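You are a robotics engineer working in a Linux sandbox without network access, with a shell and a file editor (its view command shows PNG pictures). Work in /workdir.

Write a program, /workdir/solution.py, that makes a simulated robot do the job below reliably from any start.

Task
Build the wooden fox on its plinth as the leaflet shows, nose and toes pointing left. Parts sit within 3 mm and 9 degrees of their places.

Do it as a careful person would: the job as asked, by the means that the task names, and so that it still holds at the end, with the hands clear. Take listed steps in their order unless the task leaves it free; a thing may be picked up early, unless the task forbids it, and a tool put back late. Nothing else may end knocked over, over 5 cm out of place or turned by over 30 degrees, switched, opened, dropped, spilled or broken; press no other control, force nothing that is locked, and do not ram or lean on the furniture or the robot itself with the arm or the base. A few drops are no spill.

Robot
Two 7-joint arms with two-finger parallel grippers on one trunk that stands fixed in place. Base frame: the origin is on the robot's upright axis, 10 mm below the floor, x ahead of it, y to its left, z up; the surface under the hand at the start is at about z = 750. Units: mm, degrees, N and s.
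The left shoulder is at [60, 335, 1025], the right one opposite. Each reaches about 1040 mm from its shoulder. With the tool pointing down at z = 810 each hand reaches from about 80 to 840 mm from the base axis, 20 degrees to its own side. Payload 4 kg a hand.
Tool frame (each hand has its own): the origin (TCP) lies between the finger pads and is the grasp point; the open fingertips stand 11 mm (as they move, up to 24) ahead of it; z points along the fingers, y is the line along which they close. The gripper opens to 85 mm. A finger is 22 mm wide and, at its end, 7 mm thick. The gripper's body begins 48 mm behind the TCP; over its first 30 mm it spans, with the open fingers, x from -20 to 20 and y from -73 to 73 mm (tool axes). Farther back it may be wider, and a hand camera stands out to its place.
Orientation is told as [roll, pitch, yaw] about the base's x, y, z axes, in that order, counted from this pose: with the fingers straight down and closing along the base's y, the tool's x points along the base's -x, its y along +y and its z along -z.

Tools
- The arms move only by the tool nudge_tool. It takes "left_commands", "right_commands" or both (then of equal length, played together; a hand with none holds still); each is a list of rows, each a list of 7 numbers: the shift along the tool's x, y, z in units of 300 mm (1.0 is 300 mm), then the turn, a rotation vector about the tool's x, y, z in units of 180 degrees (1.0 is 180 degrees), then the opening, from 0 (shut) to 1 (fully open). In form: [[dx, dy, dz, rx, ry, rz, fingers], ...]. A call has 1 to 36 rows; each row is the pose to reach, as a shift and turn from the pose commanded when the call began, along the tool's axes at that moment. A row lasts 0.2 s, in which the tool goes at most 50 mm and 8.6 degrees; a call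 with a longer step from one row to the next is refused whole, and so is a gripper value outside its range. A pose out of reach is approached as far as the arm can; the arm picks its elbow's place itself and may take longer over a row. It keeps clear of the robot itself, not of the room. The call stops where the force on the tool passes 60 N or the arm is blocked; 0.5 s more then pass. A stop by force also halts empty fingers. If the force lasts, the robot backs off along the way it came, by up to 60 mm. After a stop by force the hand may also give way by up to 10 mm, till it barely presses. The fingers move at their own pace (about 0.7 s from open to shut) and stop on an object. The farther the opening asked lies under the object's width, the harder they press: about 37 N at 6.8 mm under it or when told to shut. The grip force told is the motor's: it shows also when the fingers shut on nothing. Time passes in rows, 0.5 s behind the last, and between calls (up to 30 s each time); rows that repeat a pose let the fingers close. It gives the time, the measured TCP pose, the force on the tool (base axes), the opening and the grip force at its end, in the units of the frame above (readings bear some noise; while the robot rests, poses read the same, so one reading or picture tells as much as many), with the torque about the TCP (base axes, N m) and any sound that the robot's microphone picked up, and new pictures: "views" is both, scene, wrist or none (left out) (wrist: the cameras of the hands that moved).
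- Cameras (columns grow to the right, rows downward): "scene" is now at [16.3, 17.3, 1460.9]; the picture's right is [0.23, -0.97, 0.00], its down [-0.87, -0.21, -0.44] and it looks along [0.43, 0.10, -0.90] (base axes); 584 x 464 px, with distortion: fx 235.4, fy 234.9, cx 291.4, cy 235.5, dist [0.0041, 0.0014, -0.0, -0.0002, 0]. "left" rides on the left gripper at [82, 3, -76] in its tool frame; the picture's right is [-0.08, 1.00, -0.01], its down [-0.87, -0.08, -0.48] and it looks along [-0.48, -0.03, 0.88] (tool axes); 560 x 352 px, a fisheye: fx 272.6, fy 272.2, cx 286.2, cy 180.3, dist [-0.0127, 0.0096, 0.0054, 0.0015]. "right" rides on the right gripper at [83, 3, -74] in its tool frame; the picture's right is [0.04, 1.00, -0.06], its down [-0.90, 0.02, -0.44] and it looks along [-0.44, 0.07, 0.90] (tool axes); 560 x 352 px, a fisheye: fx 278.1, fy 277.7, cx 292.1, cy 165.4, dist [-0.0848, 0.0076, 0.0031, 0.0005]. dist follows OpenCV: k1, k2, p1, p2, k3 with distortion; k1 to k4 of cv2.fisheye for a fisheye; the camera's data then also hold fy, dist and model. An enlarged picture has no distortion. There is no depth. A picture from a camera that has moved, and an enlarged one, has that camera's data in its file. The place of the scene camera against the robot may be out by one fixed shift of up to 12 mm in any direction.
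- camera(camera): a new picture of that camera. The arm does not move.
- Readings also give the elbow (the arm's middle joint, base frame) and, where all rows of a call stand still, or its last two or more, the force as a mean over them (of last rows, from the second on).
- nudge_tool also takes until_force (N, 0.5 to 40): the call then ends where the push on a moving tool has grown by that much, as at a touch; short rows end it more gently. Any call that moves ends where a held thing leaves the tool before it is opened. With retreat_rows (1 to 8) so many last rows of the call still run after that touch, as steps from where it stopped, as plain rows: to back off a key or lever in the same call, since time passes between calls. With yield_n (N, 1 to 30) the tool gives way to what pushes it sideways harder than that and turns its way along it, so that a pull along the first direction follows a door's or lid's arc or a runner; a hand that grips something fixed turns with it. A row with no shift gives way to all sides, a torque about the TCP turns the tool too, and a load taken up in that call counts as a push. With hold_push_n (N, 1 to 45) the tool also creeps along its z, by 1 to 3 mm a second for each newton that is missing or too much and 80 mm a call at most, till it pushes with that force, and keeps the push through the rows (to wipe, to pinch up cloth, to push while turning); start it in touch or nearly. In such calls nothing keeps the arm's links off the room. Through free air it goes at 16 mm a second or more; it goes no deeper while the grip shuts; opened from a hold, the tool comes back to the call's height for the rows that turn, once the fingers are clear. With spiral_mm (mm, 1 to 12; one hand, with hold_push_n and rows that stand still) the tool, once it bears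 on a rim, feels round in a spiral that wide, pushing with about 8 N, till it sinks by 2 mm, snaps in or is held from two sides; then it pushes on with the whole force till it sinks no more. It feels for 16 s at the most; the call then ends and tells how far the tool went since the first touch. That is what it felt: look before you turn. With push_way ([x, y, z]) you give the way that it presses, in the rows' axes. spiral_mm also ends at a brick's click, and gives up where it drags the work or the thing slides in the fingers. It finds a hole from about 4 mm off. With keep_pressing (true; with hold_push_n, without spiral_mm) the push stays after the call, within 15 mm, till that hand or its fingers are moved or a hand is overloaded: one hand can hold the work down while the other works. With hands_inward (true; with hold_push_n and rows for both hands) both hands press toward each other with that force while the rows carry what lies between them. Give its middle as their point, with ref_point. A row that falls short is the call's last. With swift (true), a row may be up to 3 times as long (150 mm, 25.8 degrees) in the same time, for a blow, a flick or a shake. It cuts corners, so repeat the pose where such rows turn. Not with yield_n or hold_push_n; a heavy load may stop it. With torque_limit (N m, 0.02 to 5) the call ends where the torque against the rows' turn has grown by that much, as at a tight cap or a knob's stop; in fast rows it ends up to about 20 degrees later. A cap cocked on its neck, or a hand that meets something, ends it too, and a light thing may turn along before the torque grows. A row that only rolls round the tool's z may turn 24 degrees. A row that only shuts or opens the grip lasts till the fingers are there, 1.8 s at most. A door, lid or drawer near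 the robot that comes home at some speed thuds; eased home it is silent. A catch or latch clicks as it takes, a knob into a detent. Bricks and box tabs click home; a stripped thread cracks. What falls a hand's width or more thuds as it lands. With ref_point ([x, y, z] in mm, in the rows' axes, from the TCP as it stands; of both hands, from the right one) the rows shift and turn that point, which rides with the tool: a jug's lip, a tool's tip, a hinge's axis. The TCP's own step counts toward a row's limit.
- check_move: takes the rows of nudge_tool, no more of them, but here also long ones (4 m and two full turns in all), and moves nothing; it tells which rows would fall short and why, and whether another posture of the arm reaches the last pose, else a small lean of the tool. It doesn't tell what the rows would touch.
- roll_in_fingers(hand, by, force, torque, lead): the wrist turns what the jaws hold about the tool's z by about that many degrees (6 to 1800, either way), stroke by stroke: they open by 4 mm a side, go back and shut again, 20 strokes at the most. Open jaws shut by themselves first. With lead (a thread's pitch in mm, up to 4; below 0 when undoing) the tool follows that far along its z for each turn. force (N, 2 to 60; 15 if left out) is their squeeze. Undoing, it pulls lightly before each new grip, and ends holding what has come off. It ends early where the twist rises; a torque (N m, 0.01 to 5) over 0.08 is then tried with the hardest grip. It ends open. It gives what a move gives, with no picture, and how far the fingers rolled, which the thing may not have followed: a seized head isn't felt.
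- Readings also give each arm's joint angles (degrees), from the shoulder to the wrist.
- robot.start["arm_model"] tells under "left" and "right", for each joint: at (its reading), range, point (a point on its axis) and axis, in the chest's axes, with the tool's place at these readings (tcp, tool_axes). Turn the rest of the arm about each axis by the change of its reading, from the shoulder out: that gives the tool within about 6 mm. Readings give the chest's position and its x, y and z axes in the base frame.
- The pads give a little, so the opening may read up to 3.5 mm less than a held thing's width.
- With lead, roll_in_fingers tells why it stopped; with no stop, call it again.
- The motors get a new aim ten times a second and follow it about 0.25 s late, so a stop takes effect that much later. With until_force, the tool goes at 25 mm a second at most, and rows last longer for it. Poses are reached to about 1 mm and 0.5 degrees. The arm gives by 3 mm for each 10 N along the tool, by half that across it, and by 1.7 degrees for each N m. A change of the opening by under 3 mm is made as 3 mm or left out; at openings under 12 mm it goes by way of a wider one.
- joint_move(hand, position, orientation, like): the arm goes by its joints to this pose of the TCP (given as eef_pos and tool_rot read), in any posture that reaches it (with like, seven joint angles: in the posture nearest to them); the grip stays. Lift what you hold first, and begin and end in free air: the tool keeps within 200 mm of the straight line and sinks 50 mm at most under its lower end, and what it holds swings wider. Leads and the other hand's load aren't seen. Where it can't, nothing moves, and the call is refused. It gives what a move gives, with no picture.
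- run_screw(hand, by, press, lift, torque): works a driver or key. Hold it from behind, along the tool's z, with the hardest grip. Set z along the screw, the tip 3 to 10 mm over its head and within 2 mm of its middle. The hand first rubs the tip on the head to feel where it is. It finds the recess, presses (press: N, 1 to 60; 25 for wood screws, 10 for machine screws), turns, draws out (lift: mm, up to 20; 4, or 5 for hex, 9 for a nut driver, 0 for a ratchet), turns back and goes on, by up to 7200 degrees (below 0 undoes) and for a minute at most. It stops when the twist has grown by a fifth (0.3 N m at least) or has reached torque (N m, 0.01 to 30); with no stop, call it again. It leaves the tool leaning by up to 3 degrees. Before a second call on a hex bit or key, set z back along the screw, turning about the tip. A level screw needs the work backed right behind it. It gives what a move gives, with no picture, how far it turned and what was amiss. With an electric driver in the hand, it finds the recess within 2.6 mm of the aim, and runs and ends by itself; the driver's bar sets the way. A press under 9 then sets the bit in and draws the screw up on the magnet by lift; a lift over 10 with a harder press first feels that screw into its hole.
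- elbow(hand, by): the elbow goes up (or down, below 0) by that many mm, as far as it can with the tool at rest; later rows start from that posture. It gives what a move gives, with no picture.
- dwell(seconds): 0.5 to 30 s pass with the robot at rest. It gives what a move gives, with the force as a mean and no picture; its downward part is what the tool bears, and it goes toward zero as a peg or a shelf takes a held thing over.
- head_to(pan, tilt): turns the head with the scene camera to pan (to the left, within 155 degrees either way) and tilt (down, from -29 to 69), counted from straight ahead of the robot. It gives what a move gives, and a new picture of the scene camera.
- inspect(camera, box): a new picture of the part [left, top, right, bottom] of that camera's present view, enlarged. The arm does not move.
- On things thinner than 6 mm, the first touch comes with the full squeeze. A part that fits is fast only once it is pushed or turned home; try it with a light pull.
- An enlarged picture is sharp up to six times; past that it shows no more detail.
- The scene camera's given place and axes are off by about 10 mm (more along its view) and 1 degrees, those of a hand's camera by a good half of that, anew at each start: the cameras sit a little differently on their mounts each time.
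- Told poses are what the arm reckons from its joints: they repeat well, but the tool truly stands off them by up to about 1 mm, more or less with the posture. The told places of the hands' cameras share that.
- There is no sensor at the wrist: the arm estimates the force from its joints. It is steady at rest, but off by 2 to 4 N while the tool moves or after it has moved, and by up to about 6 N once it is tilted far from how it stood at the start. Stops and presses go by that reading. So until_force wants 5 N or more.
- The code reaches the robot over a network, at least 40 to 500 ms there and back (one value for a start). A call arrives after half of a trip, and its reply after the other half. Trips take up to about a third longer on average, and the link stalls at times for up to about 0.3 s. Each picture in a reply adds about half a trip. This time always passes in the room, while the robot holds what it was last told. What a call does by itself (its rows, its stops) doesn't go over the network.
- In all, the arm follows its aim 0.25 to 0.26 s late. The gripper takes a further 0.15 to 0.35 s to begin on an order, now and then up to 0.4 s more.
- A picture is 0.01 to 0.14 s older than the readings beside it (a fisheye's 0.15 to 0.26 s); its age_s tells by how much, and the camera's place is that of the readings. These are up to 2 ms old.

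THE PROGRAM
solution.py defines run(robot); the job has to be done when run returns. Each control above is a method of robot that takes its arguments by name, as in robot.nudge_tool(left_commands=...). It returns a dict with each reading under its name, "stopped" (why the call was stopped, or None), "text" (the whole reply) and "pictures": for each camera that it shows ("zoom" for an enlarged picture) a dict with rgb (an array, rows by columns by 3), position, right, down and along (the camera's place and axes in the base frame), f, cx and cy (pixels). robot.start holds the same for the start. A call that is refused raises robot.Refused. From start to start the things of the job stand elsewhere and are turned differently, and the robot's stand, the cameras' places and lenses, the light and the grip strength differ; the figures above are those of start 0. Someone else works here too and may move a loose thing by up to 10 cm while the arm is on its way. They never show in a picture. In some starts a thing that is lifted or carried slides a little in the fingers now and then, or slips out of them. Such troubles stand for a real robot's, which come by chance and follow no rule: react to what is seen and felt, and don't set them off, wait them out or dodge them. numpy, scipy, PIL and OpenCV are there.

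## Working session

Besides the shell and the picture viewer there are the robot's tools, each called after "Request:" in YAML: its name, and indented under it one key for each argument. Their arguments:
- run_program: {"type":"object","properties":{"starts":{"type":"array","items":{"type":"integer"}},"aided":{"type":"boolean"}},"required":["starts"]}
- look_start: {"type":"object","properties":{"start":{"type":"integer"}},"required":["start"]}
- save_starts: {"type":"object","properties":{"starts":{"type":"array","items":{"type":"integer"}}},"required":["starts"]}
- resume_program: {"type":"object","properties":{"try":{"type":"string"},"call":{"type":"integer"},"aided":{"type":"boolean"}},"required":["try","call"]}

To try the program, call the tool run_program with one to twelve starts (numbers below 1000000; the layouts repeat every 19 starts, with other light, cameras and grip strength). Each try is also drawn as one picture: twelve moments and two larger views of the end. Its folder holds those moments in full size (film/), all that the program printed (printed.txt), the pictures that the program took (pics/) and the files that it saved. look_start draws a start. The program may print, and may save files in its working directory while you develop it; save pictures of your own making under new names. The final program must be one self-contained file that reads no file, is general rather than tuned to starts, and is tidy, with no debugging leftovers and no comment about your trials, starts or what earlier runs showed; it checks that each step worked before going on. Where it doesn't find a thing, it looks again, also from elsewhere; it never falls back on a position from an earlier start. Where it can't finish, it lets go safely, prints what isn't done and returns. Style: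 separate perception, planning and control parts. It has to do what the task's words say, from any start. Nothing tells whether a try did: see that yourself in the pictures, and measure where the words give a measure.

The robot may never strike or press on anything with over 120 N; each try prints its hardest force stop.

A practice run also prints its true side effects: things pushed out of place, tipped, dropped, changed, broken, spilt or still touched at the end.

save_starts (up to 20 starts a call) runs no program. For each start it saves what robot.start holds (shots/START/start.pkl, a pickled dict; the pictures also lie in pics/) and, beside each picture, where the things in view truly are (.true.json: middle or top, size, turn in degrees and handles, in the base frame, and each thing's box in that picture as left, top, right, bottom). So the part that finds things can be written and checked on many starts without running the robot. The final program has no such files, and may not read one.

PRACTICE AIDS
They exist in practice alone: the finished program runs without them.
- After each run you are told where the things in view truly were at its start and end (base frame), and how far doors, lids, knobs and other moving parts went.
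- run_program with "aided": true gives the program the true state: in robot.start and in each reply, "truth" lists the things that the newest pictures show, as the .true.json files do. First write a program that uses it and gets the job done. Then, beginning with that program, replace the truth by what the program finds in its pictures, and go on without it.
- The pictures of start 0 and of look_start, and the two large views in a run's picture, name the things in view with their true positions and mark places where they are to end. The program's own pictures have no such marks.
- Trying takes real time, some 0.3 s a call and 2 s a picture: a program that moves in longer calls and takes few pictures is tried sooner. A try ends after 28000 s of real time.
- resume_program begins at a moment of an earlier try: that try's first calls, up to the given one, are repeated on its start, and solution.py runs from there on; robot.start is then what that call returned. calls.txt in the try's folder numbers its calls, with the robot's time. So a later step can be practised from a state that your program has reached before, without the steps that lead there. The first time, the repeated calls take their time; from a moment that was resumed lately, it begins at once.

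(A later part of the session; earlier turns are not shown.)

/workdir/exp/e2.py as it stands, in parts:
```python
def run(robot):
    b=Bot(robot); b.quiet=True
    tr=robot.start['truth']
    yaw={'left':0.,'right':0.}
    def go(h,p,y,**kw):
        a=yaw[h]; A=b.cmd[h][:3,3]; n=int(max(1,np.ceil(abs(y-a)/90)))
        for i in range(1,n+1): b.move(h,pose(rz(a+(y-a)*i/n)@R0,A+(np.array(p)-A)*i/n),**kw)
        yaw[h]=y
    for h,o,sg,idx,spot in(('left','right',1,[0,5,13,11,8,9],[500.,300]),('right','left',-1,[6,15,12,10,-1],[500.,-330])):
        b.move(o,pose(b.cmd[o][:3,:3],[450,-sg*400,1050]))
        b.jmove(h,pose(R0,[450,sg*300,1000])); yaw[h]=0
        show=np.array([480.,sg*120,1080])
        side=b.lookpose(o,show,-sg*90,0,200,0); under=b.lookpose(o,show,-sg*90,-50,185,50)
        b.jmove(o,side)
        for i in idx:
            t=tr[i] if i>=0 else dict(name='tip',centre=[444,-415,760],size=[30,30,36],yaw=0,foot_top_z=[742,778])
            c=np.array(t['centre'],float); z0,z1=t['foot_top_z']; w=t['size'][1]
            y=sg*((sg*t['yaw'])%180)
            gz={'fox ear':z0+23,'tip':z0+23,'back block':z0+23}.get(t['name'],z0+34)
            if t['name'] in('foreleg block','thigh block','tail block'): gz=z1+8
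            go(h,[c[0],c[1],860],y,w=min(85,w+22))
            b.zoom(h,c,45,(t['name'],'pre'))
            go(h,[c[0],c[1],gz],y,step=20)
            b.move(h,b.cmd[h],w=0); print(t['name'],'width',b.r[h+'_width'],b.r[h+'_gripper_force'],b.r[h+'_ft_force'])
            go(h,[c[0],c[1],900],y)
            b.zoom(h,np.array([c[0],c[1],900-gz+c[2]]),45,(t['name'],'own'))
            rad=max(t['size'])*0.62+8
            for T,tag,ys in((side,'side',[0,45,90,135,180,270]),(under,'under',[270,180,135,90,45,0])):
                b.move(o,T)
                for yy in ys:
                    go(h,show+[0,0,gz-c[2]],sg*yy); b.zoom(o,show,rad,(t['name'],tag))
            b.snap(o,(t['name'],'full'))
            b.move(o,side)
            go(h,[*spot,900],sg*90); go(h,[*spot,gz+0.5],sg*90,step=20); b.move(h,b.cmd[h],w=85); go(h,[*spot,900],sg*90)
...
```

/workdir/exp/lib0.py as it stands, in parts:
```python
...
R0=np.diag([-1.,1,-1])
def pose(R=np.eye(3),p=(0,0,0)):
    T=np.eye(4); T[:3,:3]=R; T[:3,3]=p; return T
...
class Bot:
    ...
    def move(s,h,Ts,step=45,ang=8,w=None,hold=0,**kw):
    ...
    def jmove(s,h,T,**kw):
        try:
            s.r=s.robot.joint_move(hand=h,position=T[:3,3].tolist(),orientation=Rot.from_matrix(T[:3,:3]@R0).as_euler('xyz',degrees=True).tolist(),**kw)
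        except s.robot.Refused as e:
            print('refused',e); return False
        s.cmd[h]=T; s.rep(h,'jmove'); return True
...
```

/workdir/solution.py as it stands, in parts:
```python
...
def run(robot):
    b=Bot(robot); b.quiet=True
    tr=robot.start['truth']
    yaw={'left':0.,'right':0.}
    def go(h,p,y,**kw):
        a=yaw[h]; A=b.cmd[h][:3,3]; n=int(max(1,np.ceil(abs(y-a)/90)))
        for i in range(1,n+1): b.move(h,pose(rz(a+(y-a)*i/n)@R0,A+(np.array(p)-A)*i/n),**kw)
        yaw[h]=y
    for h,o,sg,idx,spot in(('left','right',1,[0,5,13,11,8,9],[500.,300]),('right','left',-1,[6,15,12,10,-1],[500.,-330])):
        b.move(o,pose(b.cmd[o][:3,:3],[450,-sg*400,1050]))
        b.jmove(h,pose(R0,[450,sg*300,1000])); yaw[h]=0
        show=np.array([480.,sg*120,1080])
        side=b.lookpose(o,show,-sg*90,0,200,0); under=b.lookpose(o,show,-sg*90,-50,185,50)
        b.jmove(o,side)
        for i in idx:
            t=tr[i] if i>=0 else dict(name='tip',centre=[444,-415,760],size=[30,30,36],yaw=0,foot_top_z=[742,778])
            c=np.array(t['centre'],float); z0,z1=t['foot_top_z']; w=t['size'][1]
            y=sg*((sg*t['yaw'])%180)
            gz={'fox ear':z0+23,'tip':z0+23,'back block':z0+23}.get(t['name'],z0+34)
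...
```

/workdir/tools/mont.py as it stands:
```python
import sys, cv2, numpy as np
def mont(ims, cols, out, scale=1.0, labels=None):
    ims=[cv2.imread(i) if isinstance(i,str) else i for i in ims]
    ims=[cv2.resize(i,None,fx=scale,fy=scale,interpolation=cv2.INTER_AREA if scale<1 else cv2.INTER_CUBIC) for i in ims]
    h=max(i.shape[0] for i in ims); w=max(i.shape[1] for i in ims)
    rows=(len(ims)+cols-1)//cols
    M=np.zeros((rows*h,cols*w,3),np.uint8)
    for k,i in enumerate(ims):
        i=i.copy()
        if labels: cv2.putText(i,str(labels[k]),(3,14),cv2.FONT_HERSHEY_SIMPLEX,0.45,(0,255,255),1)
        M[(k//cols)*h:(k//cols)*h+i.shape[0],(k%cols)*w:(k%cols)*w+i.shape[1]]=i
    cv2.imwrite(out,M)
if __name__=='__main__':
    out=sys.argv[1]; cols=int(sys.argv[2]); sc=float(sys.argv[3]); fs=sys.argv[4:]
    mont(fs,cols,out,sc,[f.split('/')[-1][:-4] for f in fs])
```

View /workdir/tmp/a.png

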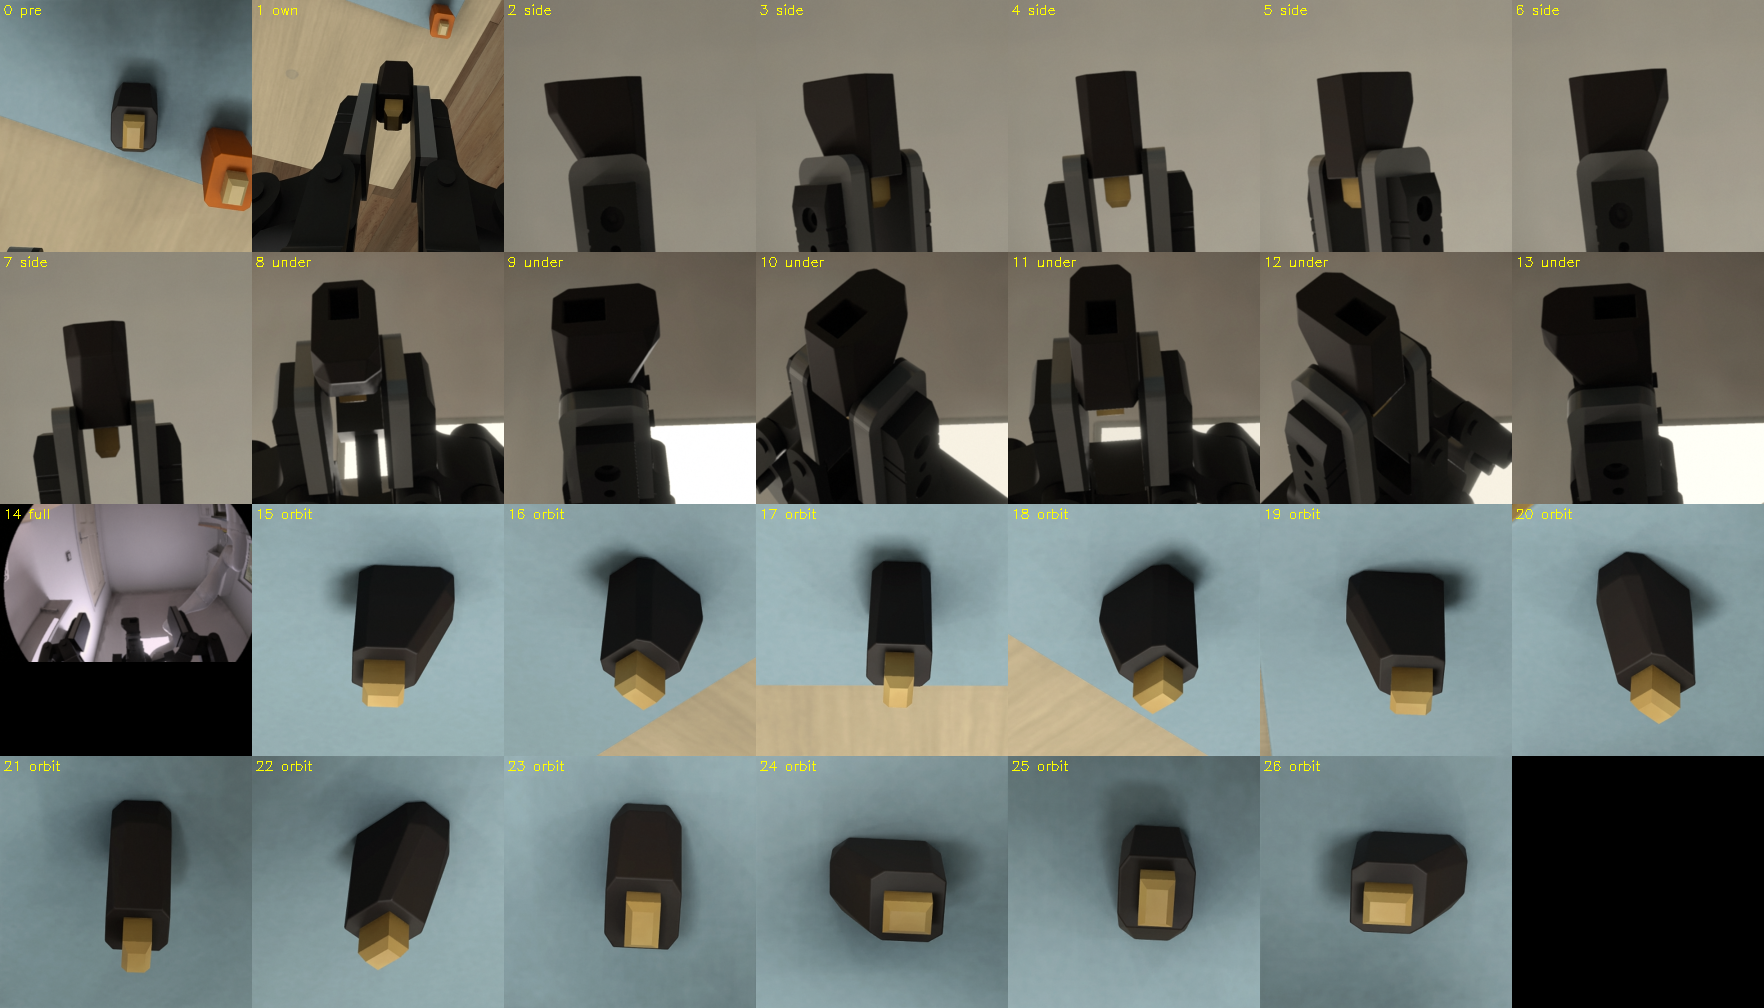

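```bash
cd /workdir; python3 - <<'E'
import sys,pickle; sys.path.insert(0,'/workdir/tools')
from mont import mont
L=pickle.load(open('tmp/model6.pkl','rb'))['log']
for out,ks in(('a',[1,2,3,4,6]),('b',[7,8,9,10])):
    I=[27*k+j for k in ks for j in (0,2,4,9,10,15,16,24)]
    mont([L[i]['pic']['rgb'][::-1,::-1,::-1] for i in I],8,f'/workdir/tmp/{out}.png',0.42,[f"{i} {L[i]['tag'][1]}" for i in I])
E
```

```text
(no output)
```

View /workdir/tmp/a.png

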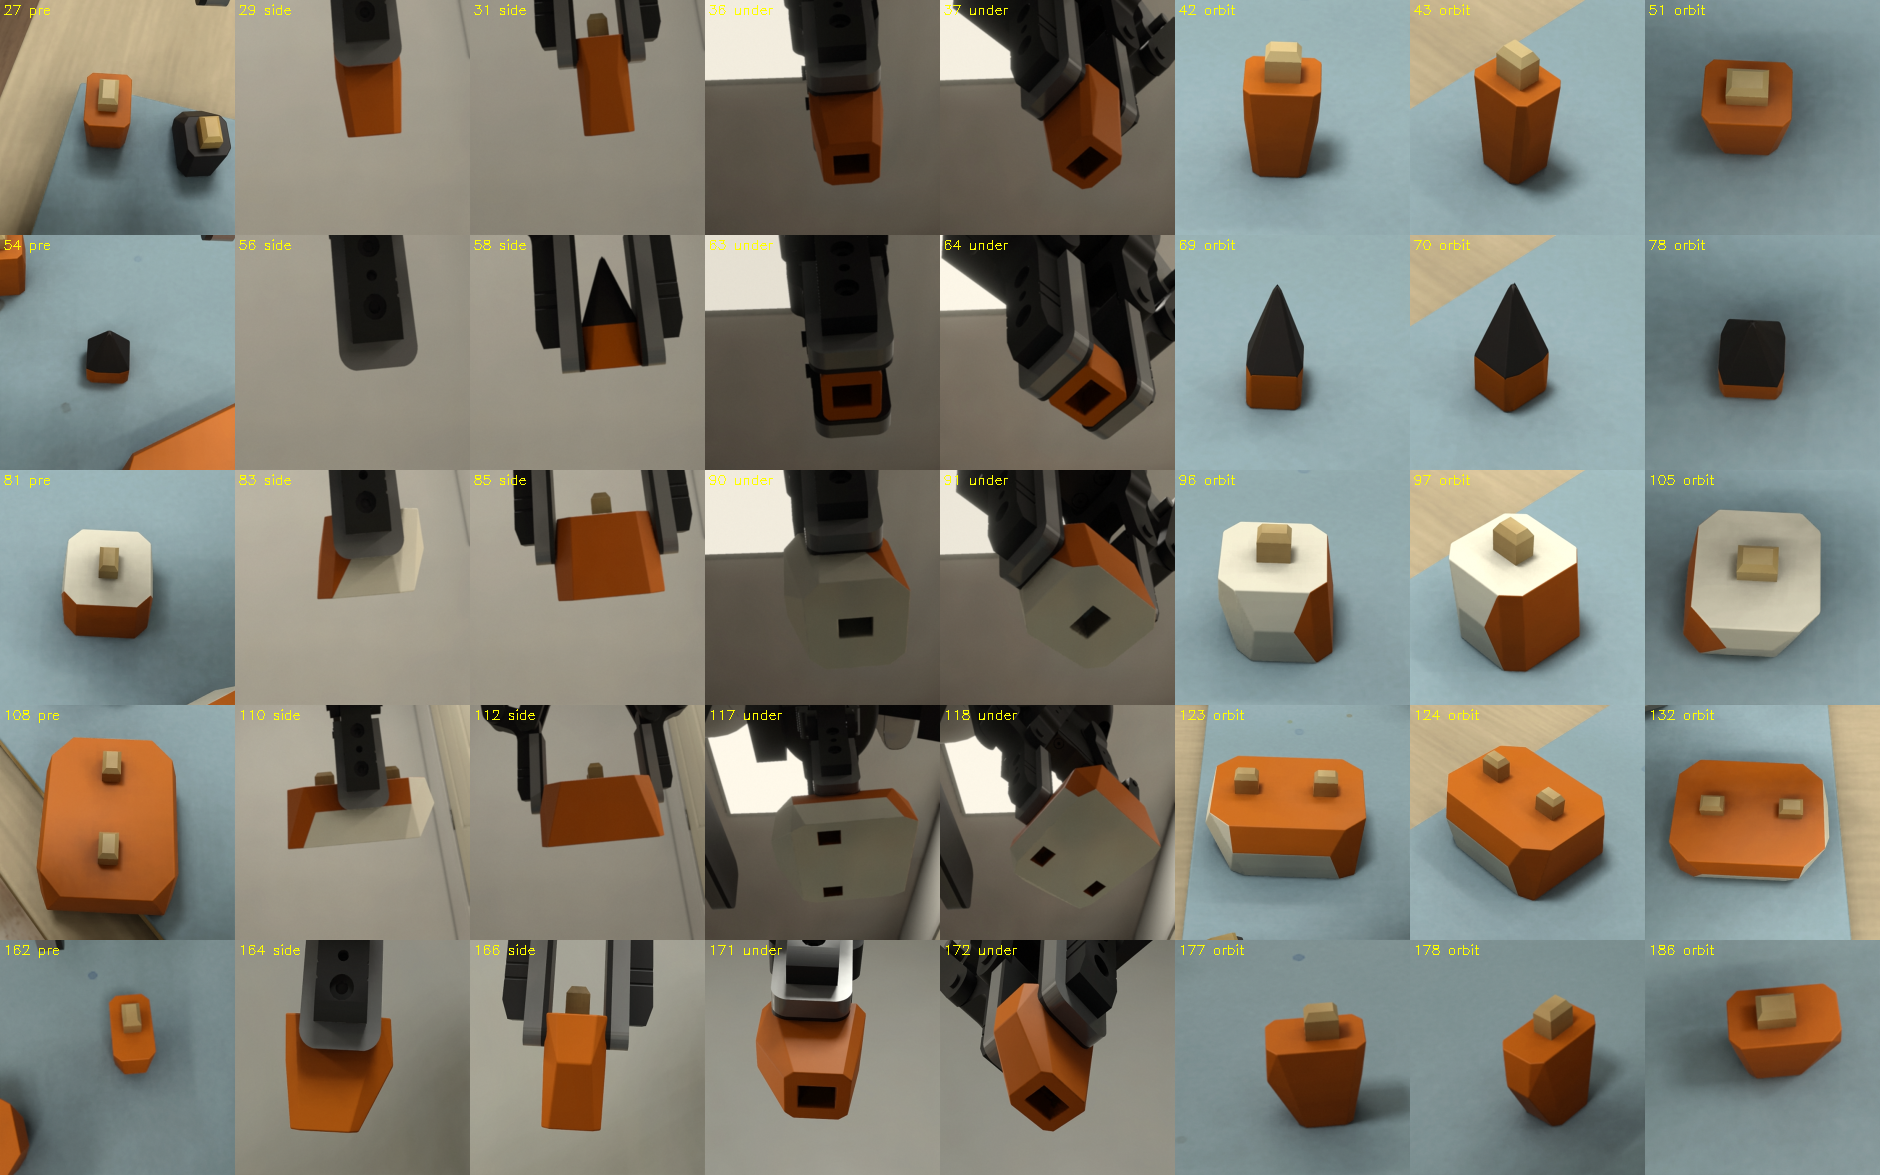

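View /workdir/tmp/b.png

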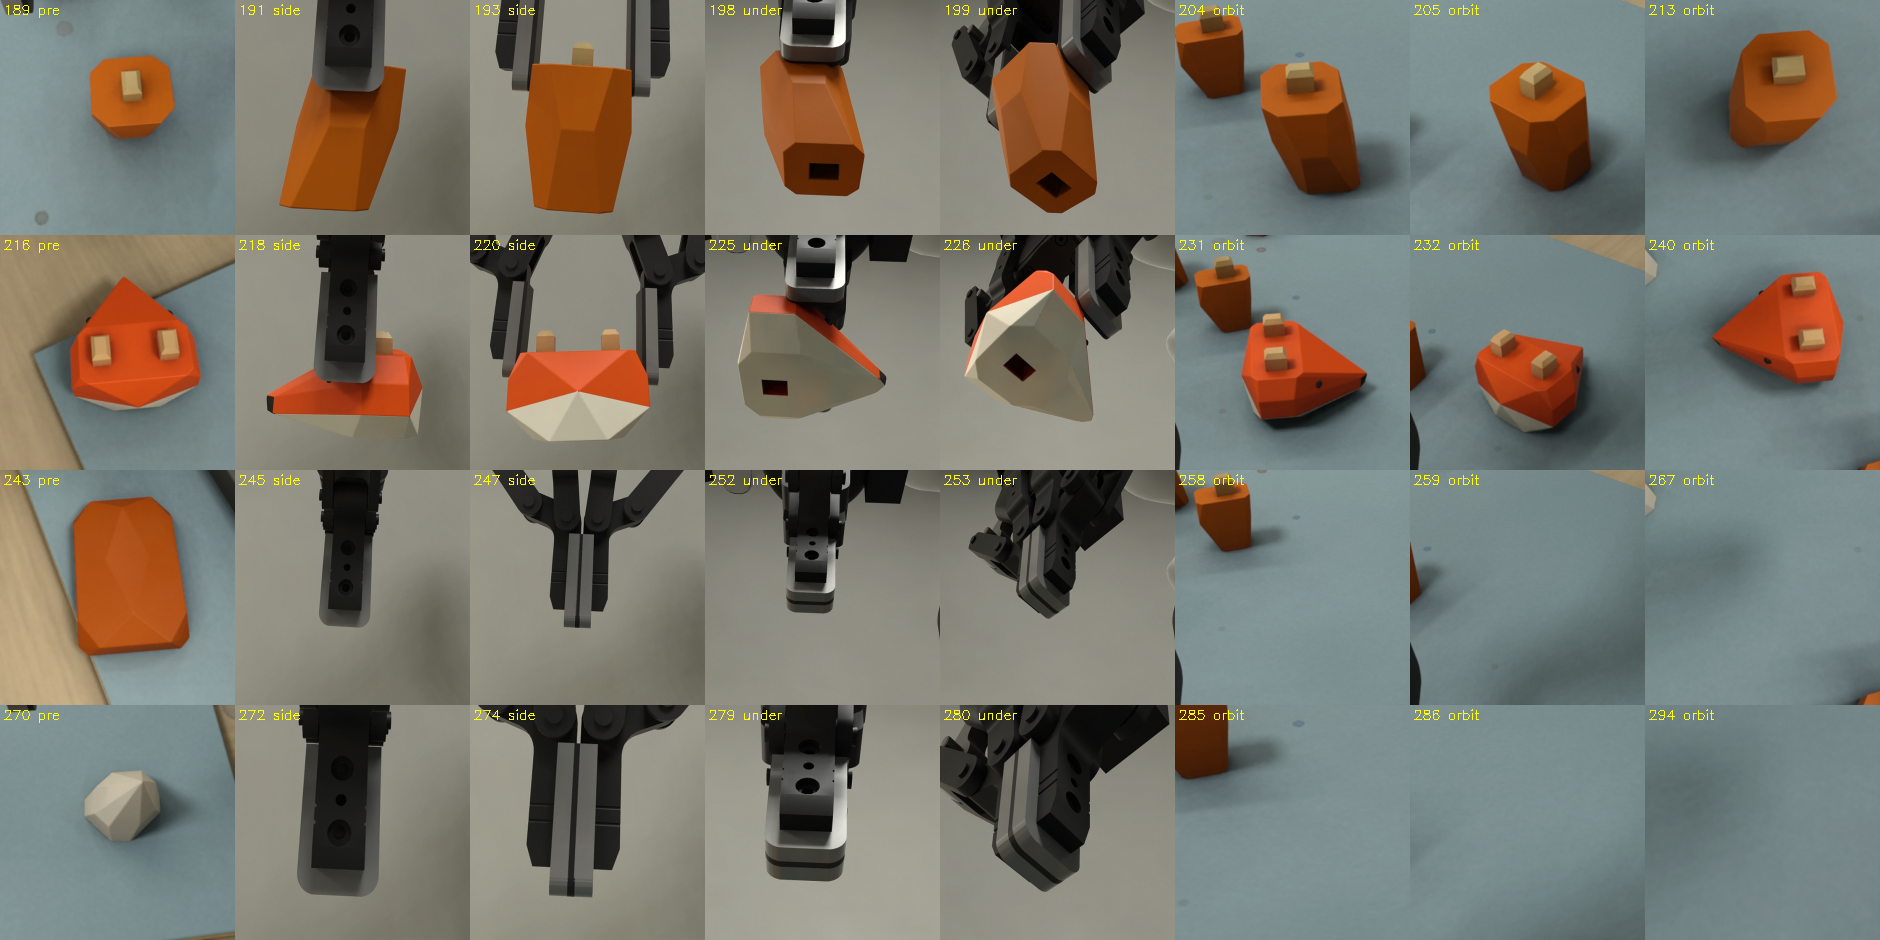

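```bash
cd /workdir; python3 - <<'E'
s=open('exp/e2.py').read()
s=s.replace("[0,5,13,11,8,9]","[9]").replace("[6,15,12,10,-1]","[10,-1]").replace("z0+34)","z0+27)")
s=s.replace("""            go(h,[c[0],c[1],900],y)
            b.zoom""","""            for zz in (3,3,10,30,60):
                go(h,[c[0],c[1],gz+zz],y,step=10); print('  lift',zz,b.r[h+'_width'],b.r[h+'_gripper_force'])
            go(h,[c[0],c[1],900],y)
            b.zoom""")
s=s.replace("centre=[444,-415,760],size=[30,30,36],yaw=0","centre=[444,-415,760],size=[40,33,40],yaw=-35")
open('exp/e3.py','w').write(s)
E
grep -c "yaw=-35" exp/e3.py; cat exp/lib0.py exp/e3.py > solution.py; python3 - <<'E'
import sys,pickle; sys.path.insert(0,'/workdir/tools')
from mont import mont
L=pickle.load(open('tmp/model6.pkl','rb'))['log']
I=[243,244,270,271]
mont([L[i]['pic']['rgb'][::-1,::-1,::-1] for i in I],4,f'/workdir/tmp/a.png',0.7,[f"{i} {L[i]['tag'][1]}" for i in I])
E
```

```text
1
```

View /workdir/tmp/a.png

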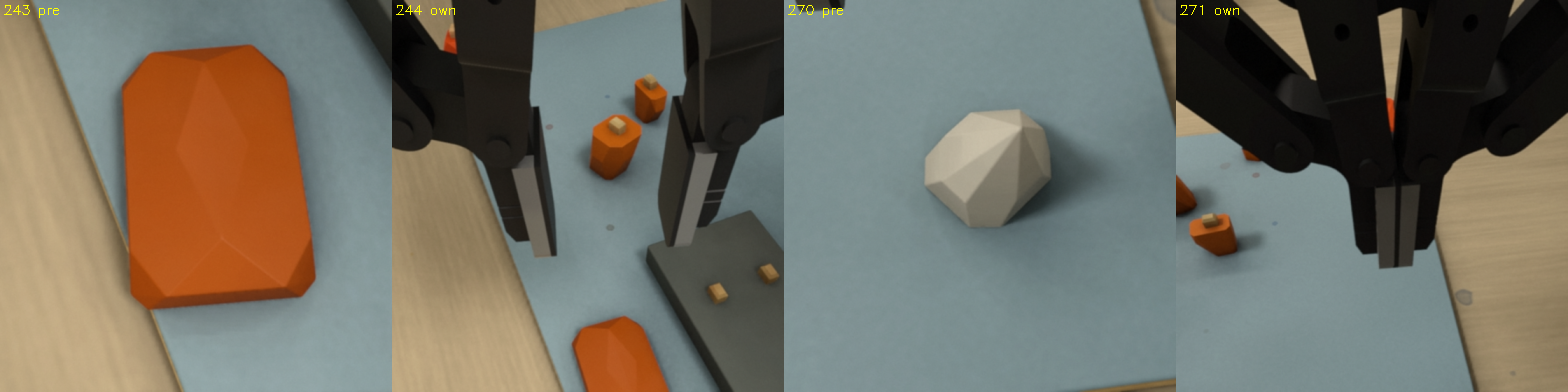

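```bash
cd /workdir; sed -i 's/yaw=-35/yaw=-47/; s/\[444,-415,760\]/[446,-417,760]/' exp/e3.py; cat exp/lib0.py exp/e3.py > solution.py
```

```text
(no output)
```

Request:
run_program:
  starts: [25]
  aided: true

```text
start 25: the program ran to its end; ended at 373 s after 238 calls; force stops 0; side effects: none; picture: runs/007_start25/film.png
truly, at the start (base frame, mm): black paw middle [409.0, 319.0, 758.0], turned -69.0 degrees; black paw middle [426.0, 19.0, 758.0], turned -121.0 degrees; black paw middle [390.0, 21.0, 758.0], turned 78.0 degrees; black paw middle [416.0, -215.0, 758.0], turned 98.0 degrees; foreleg block middle [522.0, 147.0, 760.0], turned 75.0 degrees; foreleg block middle [371.0, 318.0, 760.0], turned -75.0 degrees; thigh block middle [568.0, -287.0, 760.0], turned -80.0 degrees; thigh block middle [391.0, -59.0, 760.0], turned 45.0 degrees; chest block middle [373.0, 154.0, 758.0], turned -128.0 degrees; haunch block middle [641.0, 196.0, 758.0], turned 97.0 degrees; back block middle [685.0, -76.0, 751.0], turned -105.0 degrees; neck block middle [422.0, 229.0, 758.0], turned -157.0 degrees; fox head middle [689.0, -438.0, 760.0], turned 71.0 degrees; fox ear middle [577.0, 177.0, 758.0], turned -22.0 degrees; fox ear middle [680.0, -305.0, 758.0], turned 163.0 degrees; tail block middle [620.0, -237.0, 766.0], turned 113.0 degrees
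truly, at the end (base frame, mm): black paw middle [409.0, 319.0, 758.0], turned -69.0 degrees; black paw middle [426.0, 19.0, 758.0], turned -121.0 degrees; black paw middle [390.0, 21.0, 758.0], turned 78.0 degrees; black paw middle [416.0, -215.0, 758.0], turned 98.0 degrees; foreleg block middle [522.0, 147.0, 760.0], turned 75.0 degrees; foreleg block middle [371.0, 318.0, 760.0], turned -75.0 degrees; thigh block middle [568.0, -287.0, 760.0], turned -80.0 degrees; thigh block middle [391.0, -59.0, 760.0], turned 45.0 degrees; chest block middle [373.0, 154.0, 758.0], turned -128.0 degrees; haunch block middle [641.0, 197.0, 758.0], turned 97.0 degrees; back block middle [685.0, -76.0, 751.0], turned -105.0 degrees; neck block middle [422.0, 229.0, 758.0], turned -157.0 degrees; fox head middle [689.0, -438.0, 760.0], turned 71.0 degrees; fox ear middle [577.0, 177.0, 758.0], turned -22.0 degrees; fox ear middle [680.0, -305.0, 758.0], turned 163.0 degrees; tail block middle [620.0, -237.0, 766.0], turned 113.0 degrees
 93.8] err [-125.55    1.1    60.65] [  0.32  -0.15 -86.2 ] F [-0.2, -1.5, -0.4] w 85.1 0.1 q [45.9, 11.5, 55.0, 127.0, -13.2, 46.7, -68.6] stop None
move right t 344.4 pos [331.8, -363.3, 911.3] rot [-0.5, 0.3, -176.2] err [-172.5    -8.85   60.55] [  0.62   0.18 -86.2 ] F [0.2, -1.0, -1.1] w 85.1 0.0 q [26.6, 7.2, 38.4, 129.0, -7.0, 45.4, 20.3] stop None
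refused -7 is not a number from 0 to 352
move right t 347.8 pos [362.6, -381.9, 911.4] rot [0.1, 0.2, -86.3] err [-161.85  -56.2    60.65] [  0.23   0.09 -86.3 ] F [-0.6, -0.8, -0.5] w 85.1 0.0 q [11.8, 11.1, 25.8, 123.5, -6.9, 46.6, 112.0] stop None
move right t 351.3 pos [356.8, -358.0, 941.0] rot [-0.1, 0.5, -176.5] err [-143.2  -28.    61. ] [  0.48  -0.3  -86.5 ] F [0.3, -0.9, -0.6] w 85.1 0.0 q [29.3, 6.8, 39.2, 122.3, -5.7, 52.1, 16.6] stop None
move right t 353.4 pos [356.7, -357.5, 825.7] rot [-0.1, 0.3, -176.4] err [-143.3  -27.5   60.7] [  0.32  -0.15 -86.4 ] F [-0.4, -1.0, 0.0] w 85.1 0.1 q [18.6, 23.3, 31.3, 132.5, -25.2, 29.4, 36.4] stop None
move right t 355.4 pos [356.5, -357.5, 825.4] rot [-0.1, 0.4, -176.4] err [-143.5  -27.5   60.4] [  0.4   -0.22 -86.4 ] F [-0.3, -0.6, -0.3] w 0.0 19.0 q [18.5, 23.3, 31.2, 132.6, -25.3, 29.2, 36.5] stop None
move right t 356.7 pos [355.5, -358.3, 961.1] rot [-0.2, 0.6, -176.4] err [-144.5  -28.3   61.1] [  0.63  -0.29 -86.4 ] F [-0.3, 0.2, -1.3] w 0.0 18.7 q [31.3, 4.2, 40.2, 120.3, -3.6, 56.0, 14.4] stop None
move right t 358.7 pos [266.3, -310.1, 940.9] rot [0.1, 0.2, -133.2] err [-179.7  106.9   60.9] [  0.22  -0.11 -86.2 ] F [-0.3, -0.9, -0.5] w 0.0 18.3 q [38.6, -7.7, 29.9, 134.5, 4.8, 52.1, 35.0] stop None
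move right t 366.3 pos [267.0, -309.3, 826.3] rot [0.1, 0.2, -133.2] err [-179.   107.7   60.8] [  0.22  -0.11 -86.2 ] F [0.9, -1.3, -0.2] w 0.0 18.8 q [-119.6, -46.6, -86.4, 145.1, -59.5, 57.5, 124.0] stop None
move right t 368.1 pos [266.2, -309.2, 826.4] rot [0.1, 0.2, -133.1] err [-179.8  107.8   60.9] [  0.22  -0.11 -86.1 ] F [0.1, -0.9, -0.1] w 55.0 0.1 q [-119.5, -46.5, -86.3, 145.2, -59.5, 57.4, 124.0] stop None
move right t 370.4 pos [266.1, -309.9, 940.4] rot [0.1, 0.1, -133.1] err [-179.9  107.1   60.4] [  0.11  -0.11 -86.1 ] F [-0.8, -0.2, -0.6] w 55.0 0.1 q [-101.5, -41.4, -60.4, 132.4, -36.8, 74.6, 106.7] stop None
move right t 372.5 pos [382.4, -306.1, 1061.2] rot [0.1, 0.0, -86.4] err [-67.6  -6.1  61.2] [ 8.00e-02 -8.00e-02 -8.64e+01] F [-0.3, -1.2, -0.8] w 55.0 0.0 q [-109.2, -26.1, -80.7, 99.9, -26.0, 85.2, 125.5] stop None
```

```bash
cd /workdir; cp runs/007_start25/log.pkl tmp/model25.pkl; python3 - <<'E'
import sys,pickle; sys.path.insert(0,'/workdir/tools')
from mont import mont
L=pickle.load(open('tmp/model25.pkl','rb'))['log']
I=[27*k+j for k in (0,1,2) for j in (1,2,4,9,10,15,16,24)]
mont([L[i]['pic']['rgb'][::-1,::-1,::-1] for i in I],8,f'/workdir/tmp/a.png',0.42,[f"{i} {L[i]['tag'][1]}" for i in I])
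E
```

```text
(no output)
```

View /workdir/tmp/a.png

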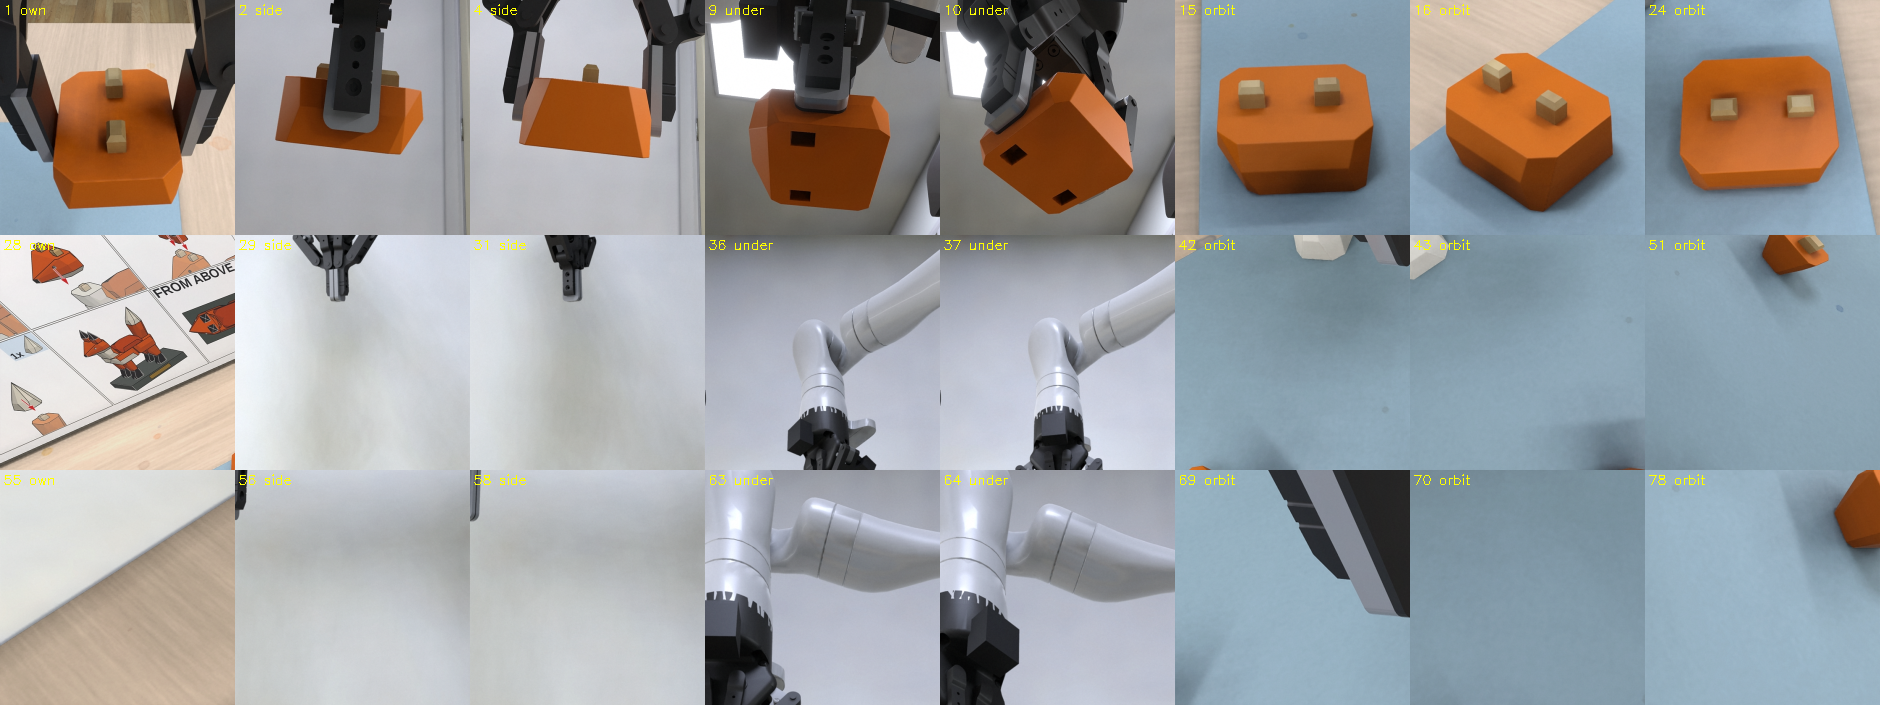

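```bash
cd /workdir; head -14 runs/007_start25/printed.txt | cut -c1-330
```

```text
haunch block width 53.8 22.3 [0.0, -0.4, 0.9]
  lift 3 53.8 22.5
  lift 3 53.8 22.6
  lift 10 53.8 23.0
  lift 30 53.8 23.0
  lift 60 53.8 22.5
move right t 147.0 pos [537.1, -216.2, 946.9] rot [0.0, -0.1, -39.3] err [-30.4 -28.2  16.9] [-0.07 -0.07 13.2 ] F [0.2, -1.2, -0.8] w 68.5 0.0 q [50.5, 76.7, 117.9, 87.7, -76.2, 117.6, -175.4] stop None
move right t 147.9 pos [537.1, -216.3, 947.2] rot [0.0, -0.1, -39.2] err [-147.9 -140.3   87.2] [-1.00e-01 -3.00e-02  6.58e+01] F [0.2, -1.1, -0.7] w 68.5 0.1 q [50.5, 76.7, 117.9, 87.7, -76.2, 117.5, -175.3] stop None
move right t 150.1 pos [538.0, -215.8, 851.5] rot [0.0, 0.0, -39.2] err [-147.  -139.8   86.5] [ 0.   0.  65.8] F [-1.5, -0.4, 0.3] w 68.5 0.0 q [54.0, 78.7, 103.4, 95.2, -77.3, 102.0, -175.3] stop None
move right t 152.0 pos [537.9, -216.2, 851.7] rot [0.0, -0.1, -39.2] err [-147.1 -140.2   86.7] [-1.00e-01 -3.00e-02  6.58e+01] F [-1.6, -0.5, 0.4] w 0.0 16.3 q [54.0, 78.7, 103.5, 95.3, -77.3, 102.0, -175.3] stop None
back block width 0.0 16.3 [-1.6, -0.5, 0.4]
move right t 153.0 pos [538.0, -216.4, 854.8] rot [0.0, -0.1, -39.2] err [-147.  -140.4   86.8] [-1.00e-01 -3.00e-02  6.58e+01] F [-1.0, -1.0, 0.0] w 0.0 16.6 q [54.0, 78.3, 103.6, 95.1, -76.9, 102.1, -175.3] stop None
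```

```bash
cd /workdir; python3 - <<'E'
s=open('exp/e3.py').read()
s=s.replace("('left','right',1,[9],[500.,300]),","").replace("[500.,-330])):","[500.,-330]),):").replace("b.jmove(h,pose(R0,[450,sg*300,1000]))","b.move(h,pose(R0,[450,sg*300,1000]))")
open('exp/e4.py','w').write(s)
E
cat exp/lib0.py exp/e4.py > solution.py
```

```text
(no output)
```

Request:
run_program:
  starts: [6,25]
  aided: true

```text
start 6: the program ran to its end; ended at 217 s after 156 calls; force stops 0; side effects: fox tip is still touched; picture: runs/008_start6/film.png
truly, at the start (base frame, mm): black paw middle [409.0, 319.0, 758.0], turned -69.0 degrees; black paw middle [426.0, 19.0, 758.0], turned -121.0 degrees; black paw middle [390.0, 21.0, 758.0], turned 78.0 degrees; black paw middle [416.0, -215.0, 758.0], turned 98.0 degrees; foreleg block middle [522.0, 147.0, 760.0], turned 75.0 degrees; foreleg block middle [371.0, 318.0, 760.0], turned -75.0 degrees; thigh block middle [568.0, -287.0, 760.0], turned -80.0 degrees; thigh block middle [391.0, -59.0, 760.0], turned 45.0 degrees; chest block middle [373.0, 154.0, 758.0], turned -128.0 degrees; haunch block middle [641.0, 196.0, 758.0], turned 97.0 degrees; back block middle [685.0, -76.0, 751.0], turned -105.0 degrees; neck block middle [422.0, 229.0, 758.0], turned -157.0 degrees; fox head middle [689.0, -438.0, 760.0], turned 71.0 degrees; fox ear middle [577.0, 177.0, 758.0], turned -22.0 degrees; fox ear middle [680.0, -305.0, 758.0], turned 163.0 degrees; tail block middle [620.0, -237.0, 766.0], turned 113.0 degrees
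truly, at the end (base frame, mm): black paw middle [409.0, 319.0, 758.0], turned -69.0 degrees; black paw middle [426.0, 19.0, 758.0], turned -121.0 degrees; black paw middle [390.0, 21.0, 758.0], turned 78.0 degrees; black paw middle [416.0, -215.0, 758.0], turned 98.0 degrees; foreleg block middle [522.0, 147.0, 760.0], turned 75.0 degrees; foreleg block middle [371.0, 318.0, 760.0], turned -75.0 degrees; thigh block middle [568.0, -287.0, 760.0], turned -80.0 degrees; thigh block middle [391.0, -59.0, 760.0], turned 45.0 degrees; chest block middle [373.0, 154.0, 758.0], turned -128.0 degrees; haunch block middle [641.0, 196.0, 758.0], turned 97.0 degrees; back block middle [687.0, -75.0, 751.0], turned -104.0 degrees; neck block middle [422.0, 230.0, 758.0], turned -157.0 degrees; fox head middle [689.0, -438.0, 760.0], turned 71.0 degrees; fox ear middle [577.0, 177.0, 758.0], turned -22.0 degrees; fox ear middle [680.0, -305.0, 758.0], turned 163.0 degrees; tail block middle [620.0, -237.0, 766.0], turned 113.0 degrees
back block width 45.2 36.6 [0.9, 1.2, 1.9]
  lift 3 45.2 36.8
  lift 3 45.2 36.6
  lift 10 45.2 37.1
  lift 30 45.2 36.3
  lift 60 45.2 37.5
move right t 29.4 pos [684.9, -75.8, 900.2] rot [-0.1, 0.0, -105.0] err [-0.1  0.2  0.2] [0.03 0.1  0.  ] F [0.2, -0.3, 0.7] w 21.3 1.7 q [14.2, 62.1, -30.8, 35.3, 26.9, 86.7, 43.5] stop stopped in row 2 (right hand): the held thing left the tool; the commanded pose is now the measured one
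move right t 112.3 pos [687.6, -75.1, 784.0] rot [0.6, 0.3, -105.1] err [ 2.6  0.9 18.5] [ 0.13 -0.66 -0.1 ] F [-2.1, -0.2, 24.3] w 0.0 26.5 q [15.1, 66.6, -21.7, 45.3, 21.2, 70.3, 43.6] stop None
move right t 115.5 pos [687.5, -74.2, 784.3] rot [0.0, 0.1, -105.1] err [ 2.5  1.8 18.8] [ 0.1  -0.03 -0.1 ] F [1.0, 1.3, 1.3] w 67.6 0.0 q [15.2, 67.1, -21.7, 44.2, 21.0, 71.5, 43.9] stop None
tip width 28.9 36.7 [1.4, 1.3, 6.6]
  lift 3 28.3 36.5
  lift 3 28.3 36.9
  lift 10 28.3 36.5
  lift 30 28.3 36.4
  lift 60 28.3 36.9
move right t 140.2 pos [479.6, -119.7, 1085.1] rot [-0.2, 0.0, -135.0] err [-0.4  0.3  0.1] [0.14 0.14 0.  ] F [0.2, -0.1, 0.4] w 0.0 29.8 q [10.2, 24.0, -26.3, 71.3, 10.3, 87.0, 10.0] stop stopped in row 6 (right hand): the held thing left the tool; the commanded pose is now the measured one

start 25: the program ran to its end; ended at 236 s after 156 calls; force stops 0; side effects: none; picture: runs/008_start25/film.png
truly, at the start (base frame, mm): black paw middle [409.0, 319.0, 758.0], turned -69.0 degrees; black paw middle [426.0, 19.0, 758.0], turned -121.0 degrees; black paw middle [390.0, 21.0, 758.0], turned 78.0 degrees; black paw middle [416.0, -215.0, 758.0], turned 98.0 degrees; foreleg block middle [522.0, 147.0, 760.0], turned 75.0 degrees; foreleg block middle [371.0, 318.0, 760.0], turned -75.0 degrees; thigh block middle [568.0, -287.0, 760.0], turned -80.0 degrees; thigh block middle [391.0, -59.0, 760.0], turned 45.0 degrees; chest block middle [373.0, 154.0, 758.0], turned -128.0 degrees; haunch block middle [641.0, 196.0, 758.0], turned 97.0 degrees; back block middle [685.0, -76.0, 751.0], turned -105.0 degrees; neck block middle [422.0, 229.0, 758.0], turned -157.0 degrees; fox head middle [689.0, -438.0, 760.0], turned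 71.0 degrees; fox ear middle [577.0, 177.0, 758.0], turned -22.0 degrees; fox ear middle [680.0, -305.0, 758.0], turned 163.0 degrees; tail block middle [620.0, -237.0, 766.0], turned 113.0 degrees
truly, at the end (base frame, mm): black paw middle [409.0, 319.0, 758.0], turned -69.0 degrees; black paw middle [426.0, 19.0, 758.0], turned -121.0 degrees; black paw middle [390.0, 21.0, 758.0], turned 78.0 degrees; black paw middle [416.0, -215.0, 758.0], turned 98.0 degrees; foreleg block middle [522.0, 147.0, 760.0], turned 75.0 degrees; foreleg block middle [371.0, 318.0, 760.0], turned -75.0 degrees; thigh block middle [568.0, -287.0, 760.0], turned -80.0 degrees; thigh block middle [391.0, -59.0, 760.0], turned 45.0 degrees; chest block middle [373.0, 154.0, 758.0], turned -128.0 degrees; haunch block middle [641.0, 196.0, 758.0], turned 97.0 degrees; back block middle [685.0, -76.0, 751.0], turned -105.0 degrees; neck block middle [422.0, 229.0, 758.0], turned -157.0 degrees; fox head middle [689.0, -438.0, 760.0], turned 71.0 degrees; fox ear middle [577.0, 177.0, 758.0], turned -22.0 degrees; fox ear middle [680.0, -305.0, 758.0], turned 163.0 degrees; tail block middle [620.0, -237.0, 766.0], turned 113.0 degrees
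, 913.1] rot [-1.2, 0.2, 147.2] err [-143.25   67.     62.35] [  1.11  -0.54 -32.8 ] F [-0.3, -0.2, -0.9] w 84.8 0.0 q [5.1, 7.0, -7.5, 127.5, 0.3, 44.5, -45.5] stop None
refused -12 is not a number from 0 to 352
move right t 212.3 pos [345.2, -299.6, 912.4] rot [0.0, 1.3, -122.8] err [-159.1    54.85   61.65] [  1.26  -0.37 -32.8 ] F [0.2, -1.0, -0.2] w 84.8 0.2 q [-9.3, 8.6, -15.6, 126.0, 1.8, 44.9, 49.8] stop None
move right t 215.8 pos [377.5, -286.6, 913.0] rot [1.3, 0.1, -32.7] err [-146.95   39.1    62.25] [  1.29  -0.27 -32.7 ] F [-0.5, -1.5, -0.7] w 84.8 0.0 q [-19.4, 14.4, -31.0, 120.3, 8.7, 46.7, 130.5] stop None
move right t 219.4 pos [354.0, -276.9, 942.4] rot [0.3, 1.3, -123.0] err [-146.    53.1   62.4] [  1.18  -0.67 -33.  ] F [-0.9, -1.4, -0.7] w 84.8 0.1 q [-7.2, 6.7, -17.9, 121.1, 1.7, 51.4, 45.3] stop None
move right t 221.4 pos [355.6, -274.9, 827.3] rot [0.2, 1.2, -122.8] err [-144.4   55.1   62.3] [  1.11  -0.54 -32.8 ] F [0.3, -1.1, 0.1] w 84.8 0.0 q [-1.6, 22.2, -14.0, 131.4, 10.2, 26.3, 36.7] stop None
move right t 223.3 pos [355.6, -275.0, 827.7] rot [0.3, 1.3, -122.8] err [-144.4   55.    62.7] [  1.18  -0.66 -32.8 ] F [0.3, -0.6, -0.3] w 0.0 18.0 q [-1.6, 22.1, -14.0, 131.4, 10.2, 26.3, 36.7] stop None
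move right t 224.7 pos [354.1, -277.4, 962.6] rot [0.5, 1.4, -122.8] err [-145.9   52.6   62.6] [  1.22  -0.89 -32.8 ] F [-0.2, -0.4, -0.1] w 0.0 17.8 q [-8.4, 4.7, -18.7, 118.9, 0.9, 55.4, 46.5] stop None
move right t 226.7 pos [261.8, -321.2, 939.9] rot [1.2, 0.8, -79.8] err [-184.2   95.8   59.9] [  1.27  -0.72 -32.81] F [-0.1, -0.2, -0.2] w 0.0 18.5 q [-13.3, -6.9, -12.3, 134.6, -3.1, 51.2, 103.2] stop None
move right t 229.7 pos [263.9, -318.9, 842.6] rot [0.9, 0.8, -79.9] err [-182.1   98.1   77.1] [  1.13  -0.45 -32.91] F [-0.9, -1.0, 0.0] w 0.0 18.1 q [-46.7, 19.4, -58.6, 144.8, 34.6, 28.4, 58.7] stop None
move right t 231.4 pos [263.7, -319.0, 842.6] rot [0.9, 0.8, -79.9] err [-182.3   98.    77.1] [  1.13  -0.45 -32.91] F [-0.9, -1.0, 0.1] w 54.7 0.0 q [-46.7, 19.3, -58.6, 144.8, 34.5, 28.4, 58.8] stop None
move right t 233.5 pos [261.7, -321.8, 957.4] rot [1.2, 0.9, -79.9] err [-184.3   95.2   77.4] [  1.36  -0.68 -32.91] F [-1.2, -1.7, -1.1] w 54.7 0.0 q [-97.6, 22.0, -116.4, 131.2, 22.1, 59.5, 68.4] stop None
move right t 235.4 pos [326.9, -227.5, 1079.8] rot [1.3, 0.1, -32.8] err [-123.1   72.5   79.8] [  1.29  -0.27 -32.8 ] F [-1.3, -0.8, -0.5] w 54.7 0.1 q [-64.7, 19.6, -106.2, 102.6, 18.5, 82.1, 102.6] stop None
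```

```bash
cd /workdir; ls runs; cp runs/008_start6/log.pkl tmp/model6b.pkl; cp runs/009_start25/log.pkl tmp/model25b.pkl; python3 - <<'E'
import sys,pickle; sys.path.insert(0,'/workdir/tools')
from mont import mont
L=pickle.load(open('tmp/model6b.pkl','rb'))['log']+pickle.load(open('tmp/model25b.pkl','rb'))['log']
I=[27*k+j for k in (0,1,2,3) for j in (1,2,4,9,10,15,16,24)]
mont([L[i]['pic']['rgb'][::-1,::-1,::-1] for i in I],8,f'/workdir/tmp/a.png',0.42,[f"{i} {L[i]['tag'][1]}" for i in I])
E
```

```text
002_start1
003_start1
005_start6
006_start6
007_start25
008_start25
008_start6cp: cannot stat 'runs/009_start25/log.pkl': No such file or directory
Traceback (most recent call last):
  File "<stdin>", line 3, in <module>
FileNotFoundError: [Errno 2] No such file or directory: 'tmp/model25b.pkl'
```

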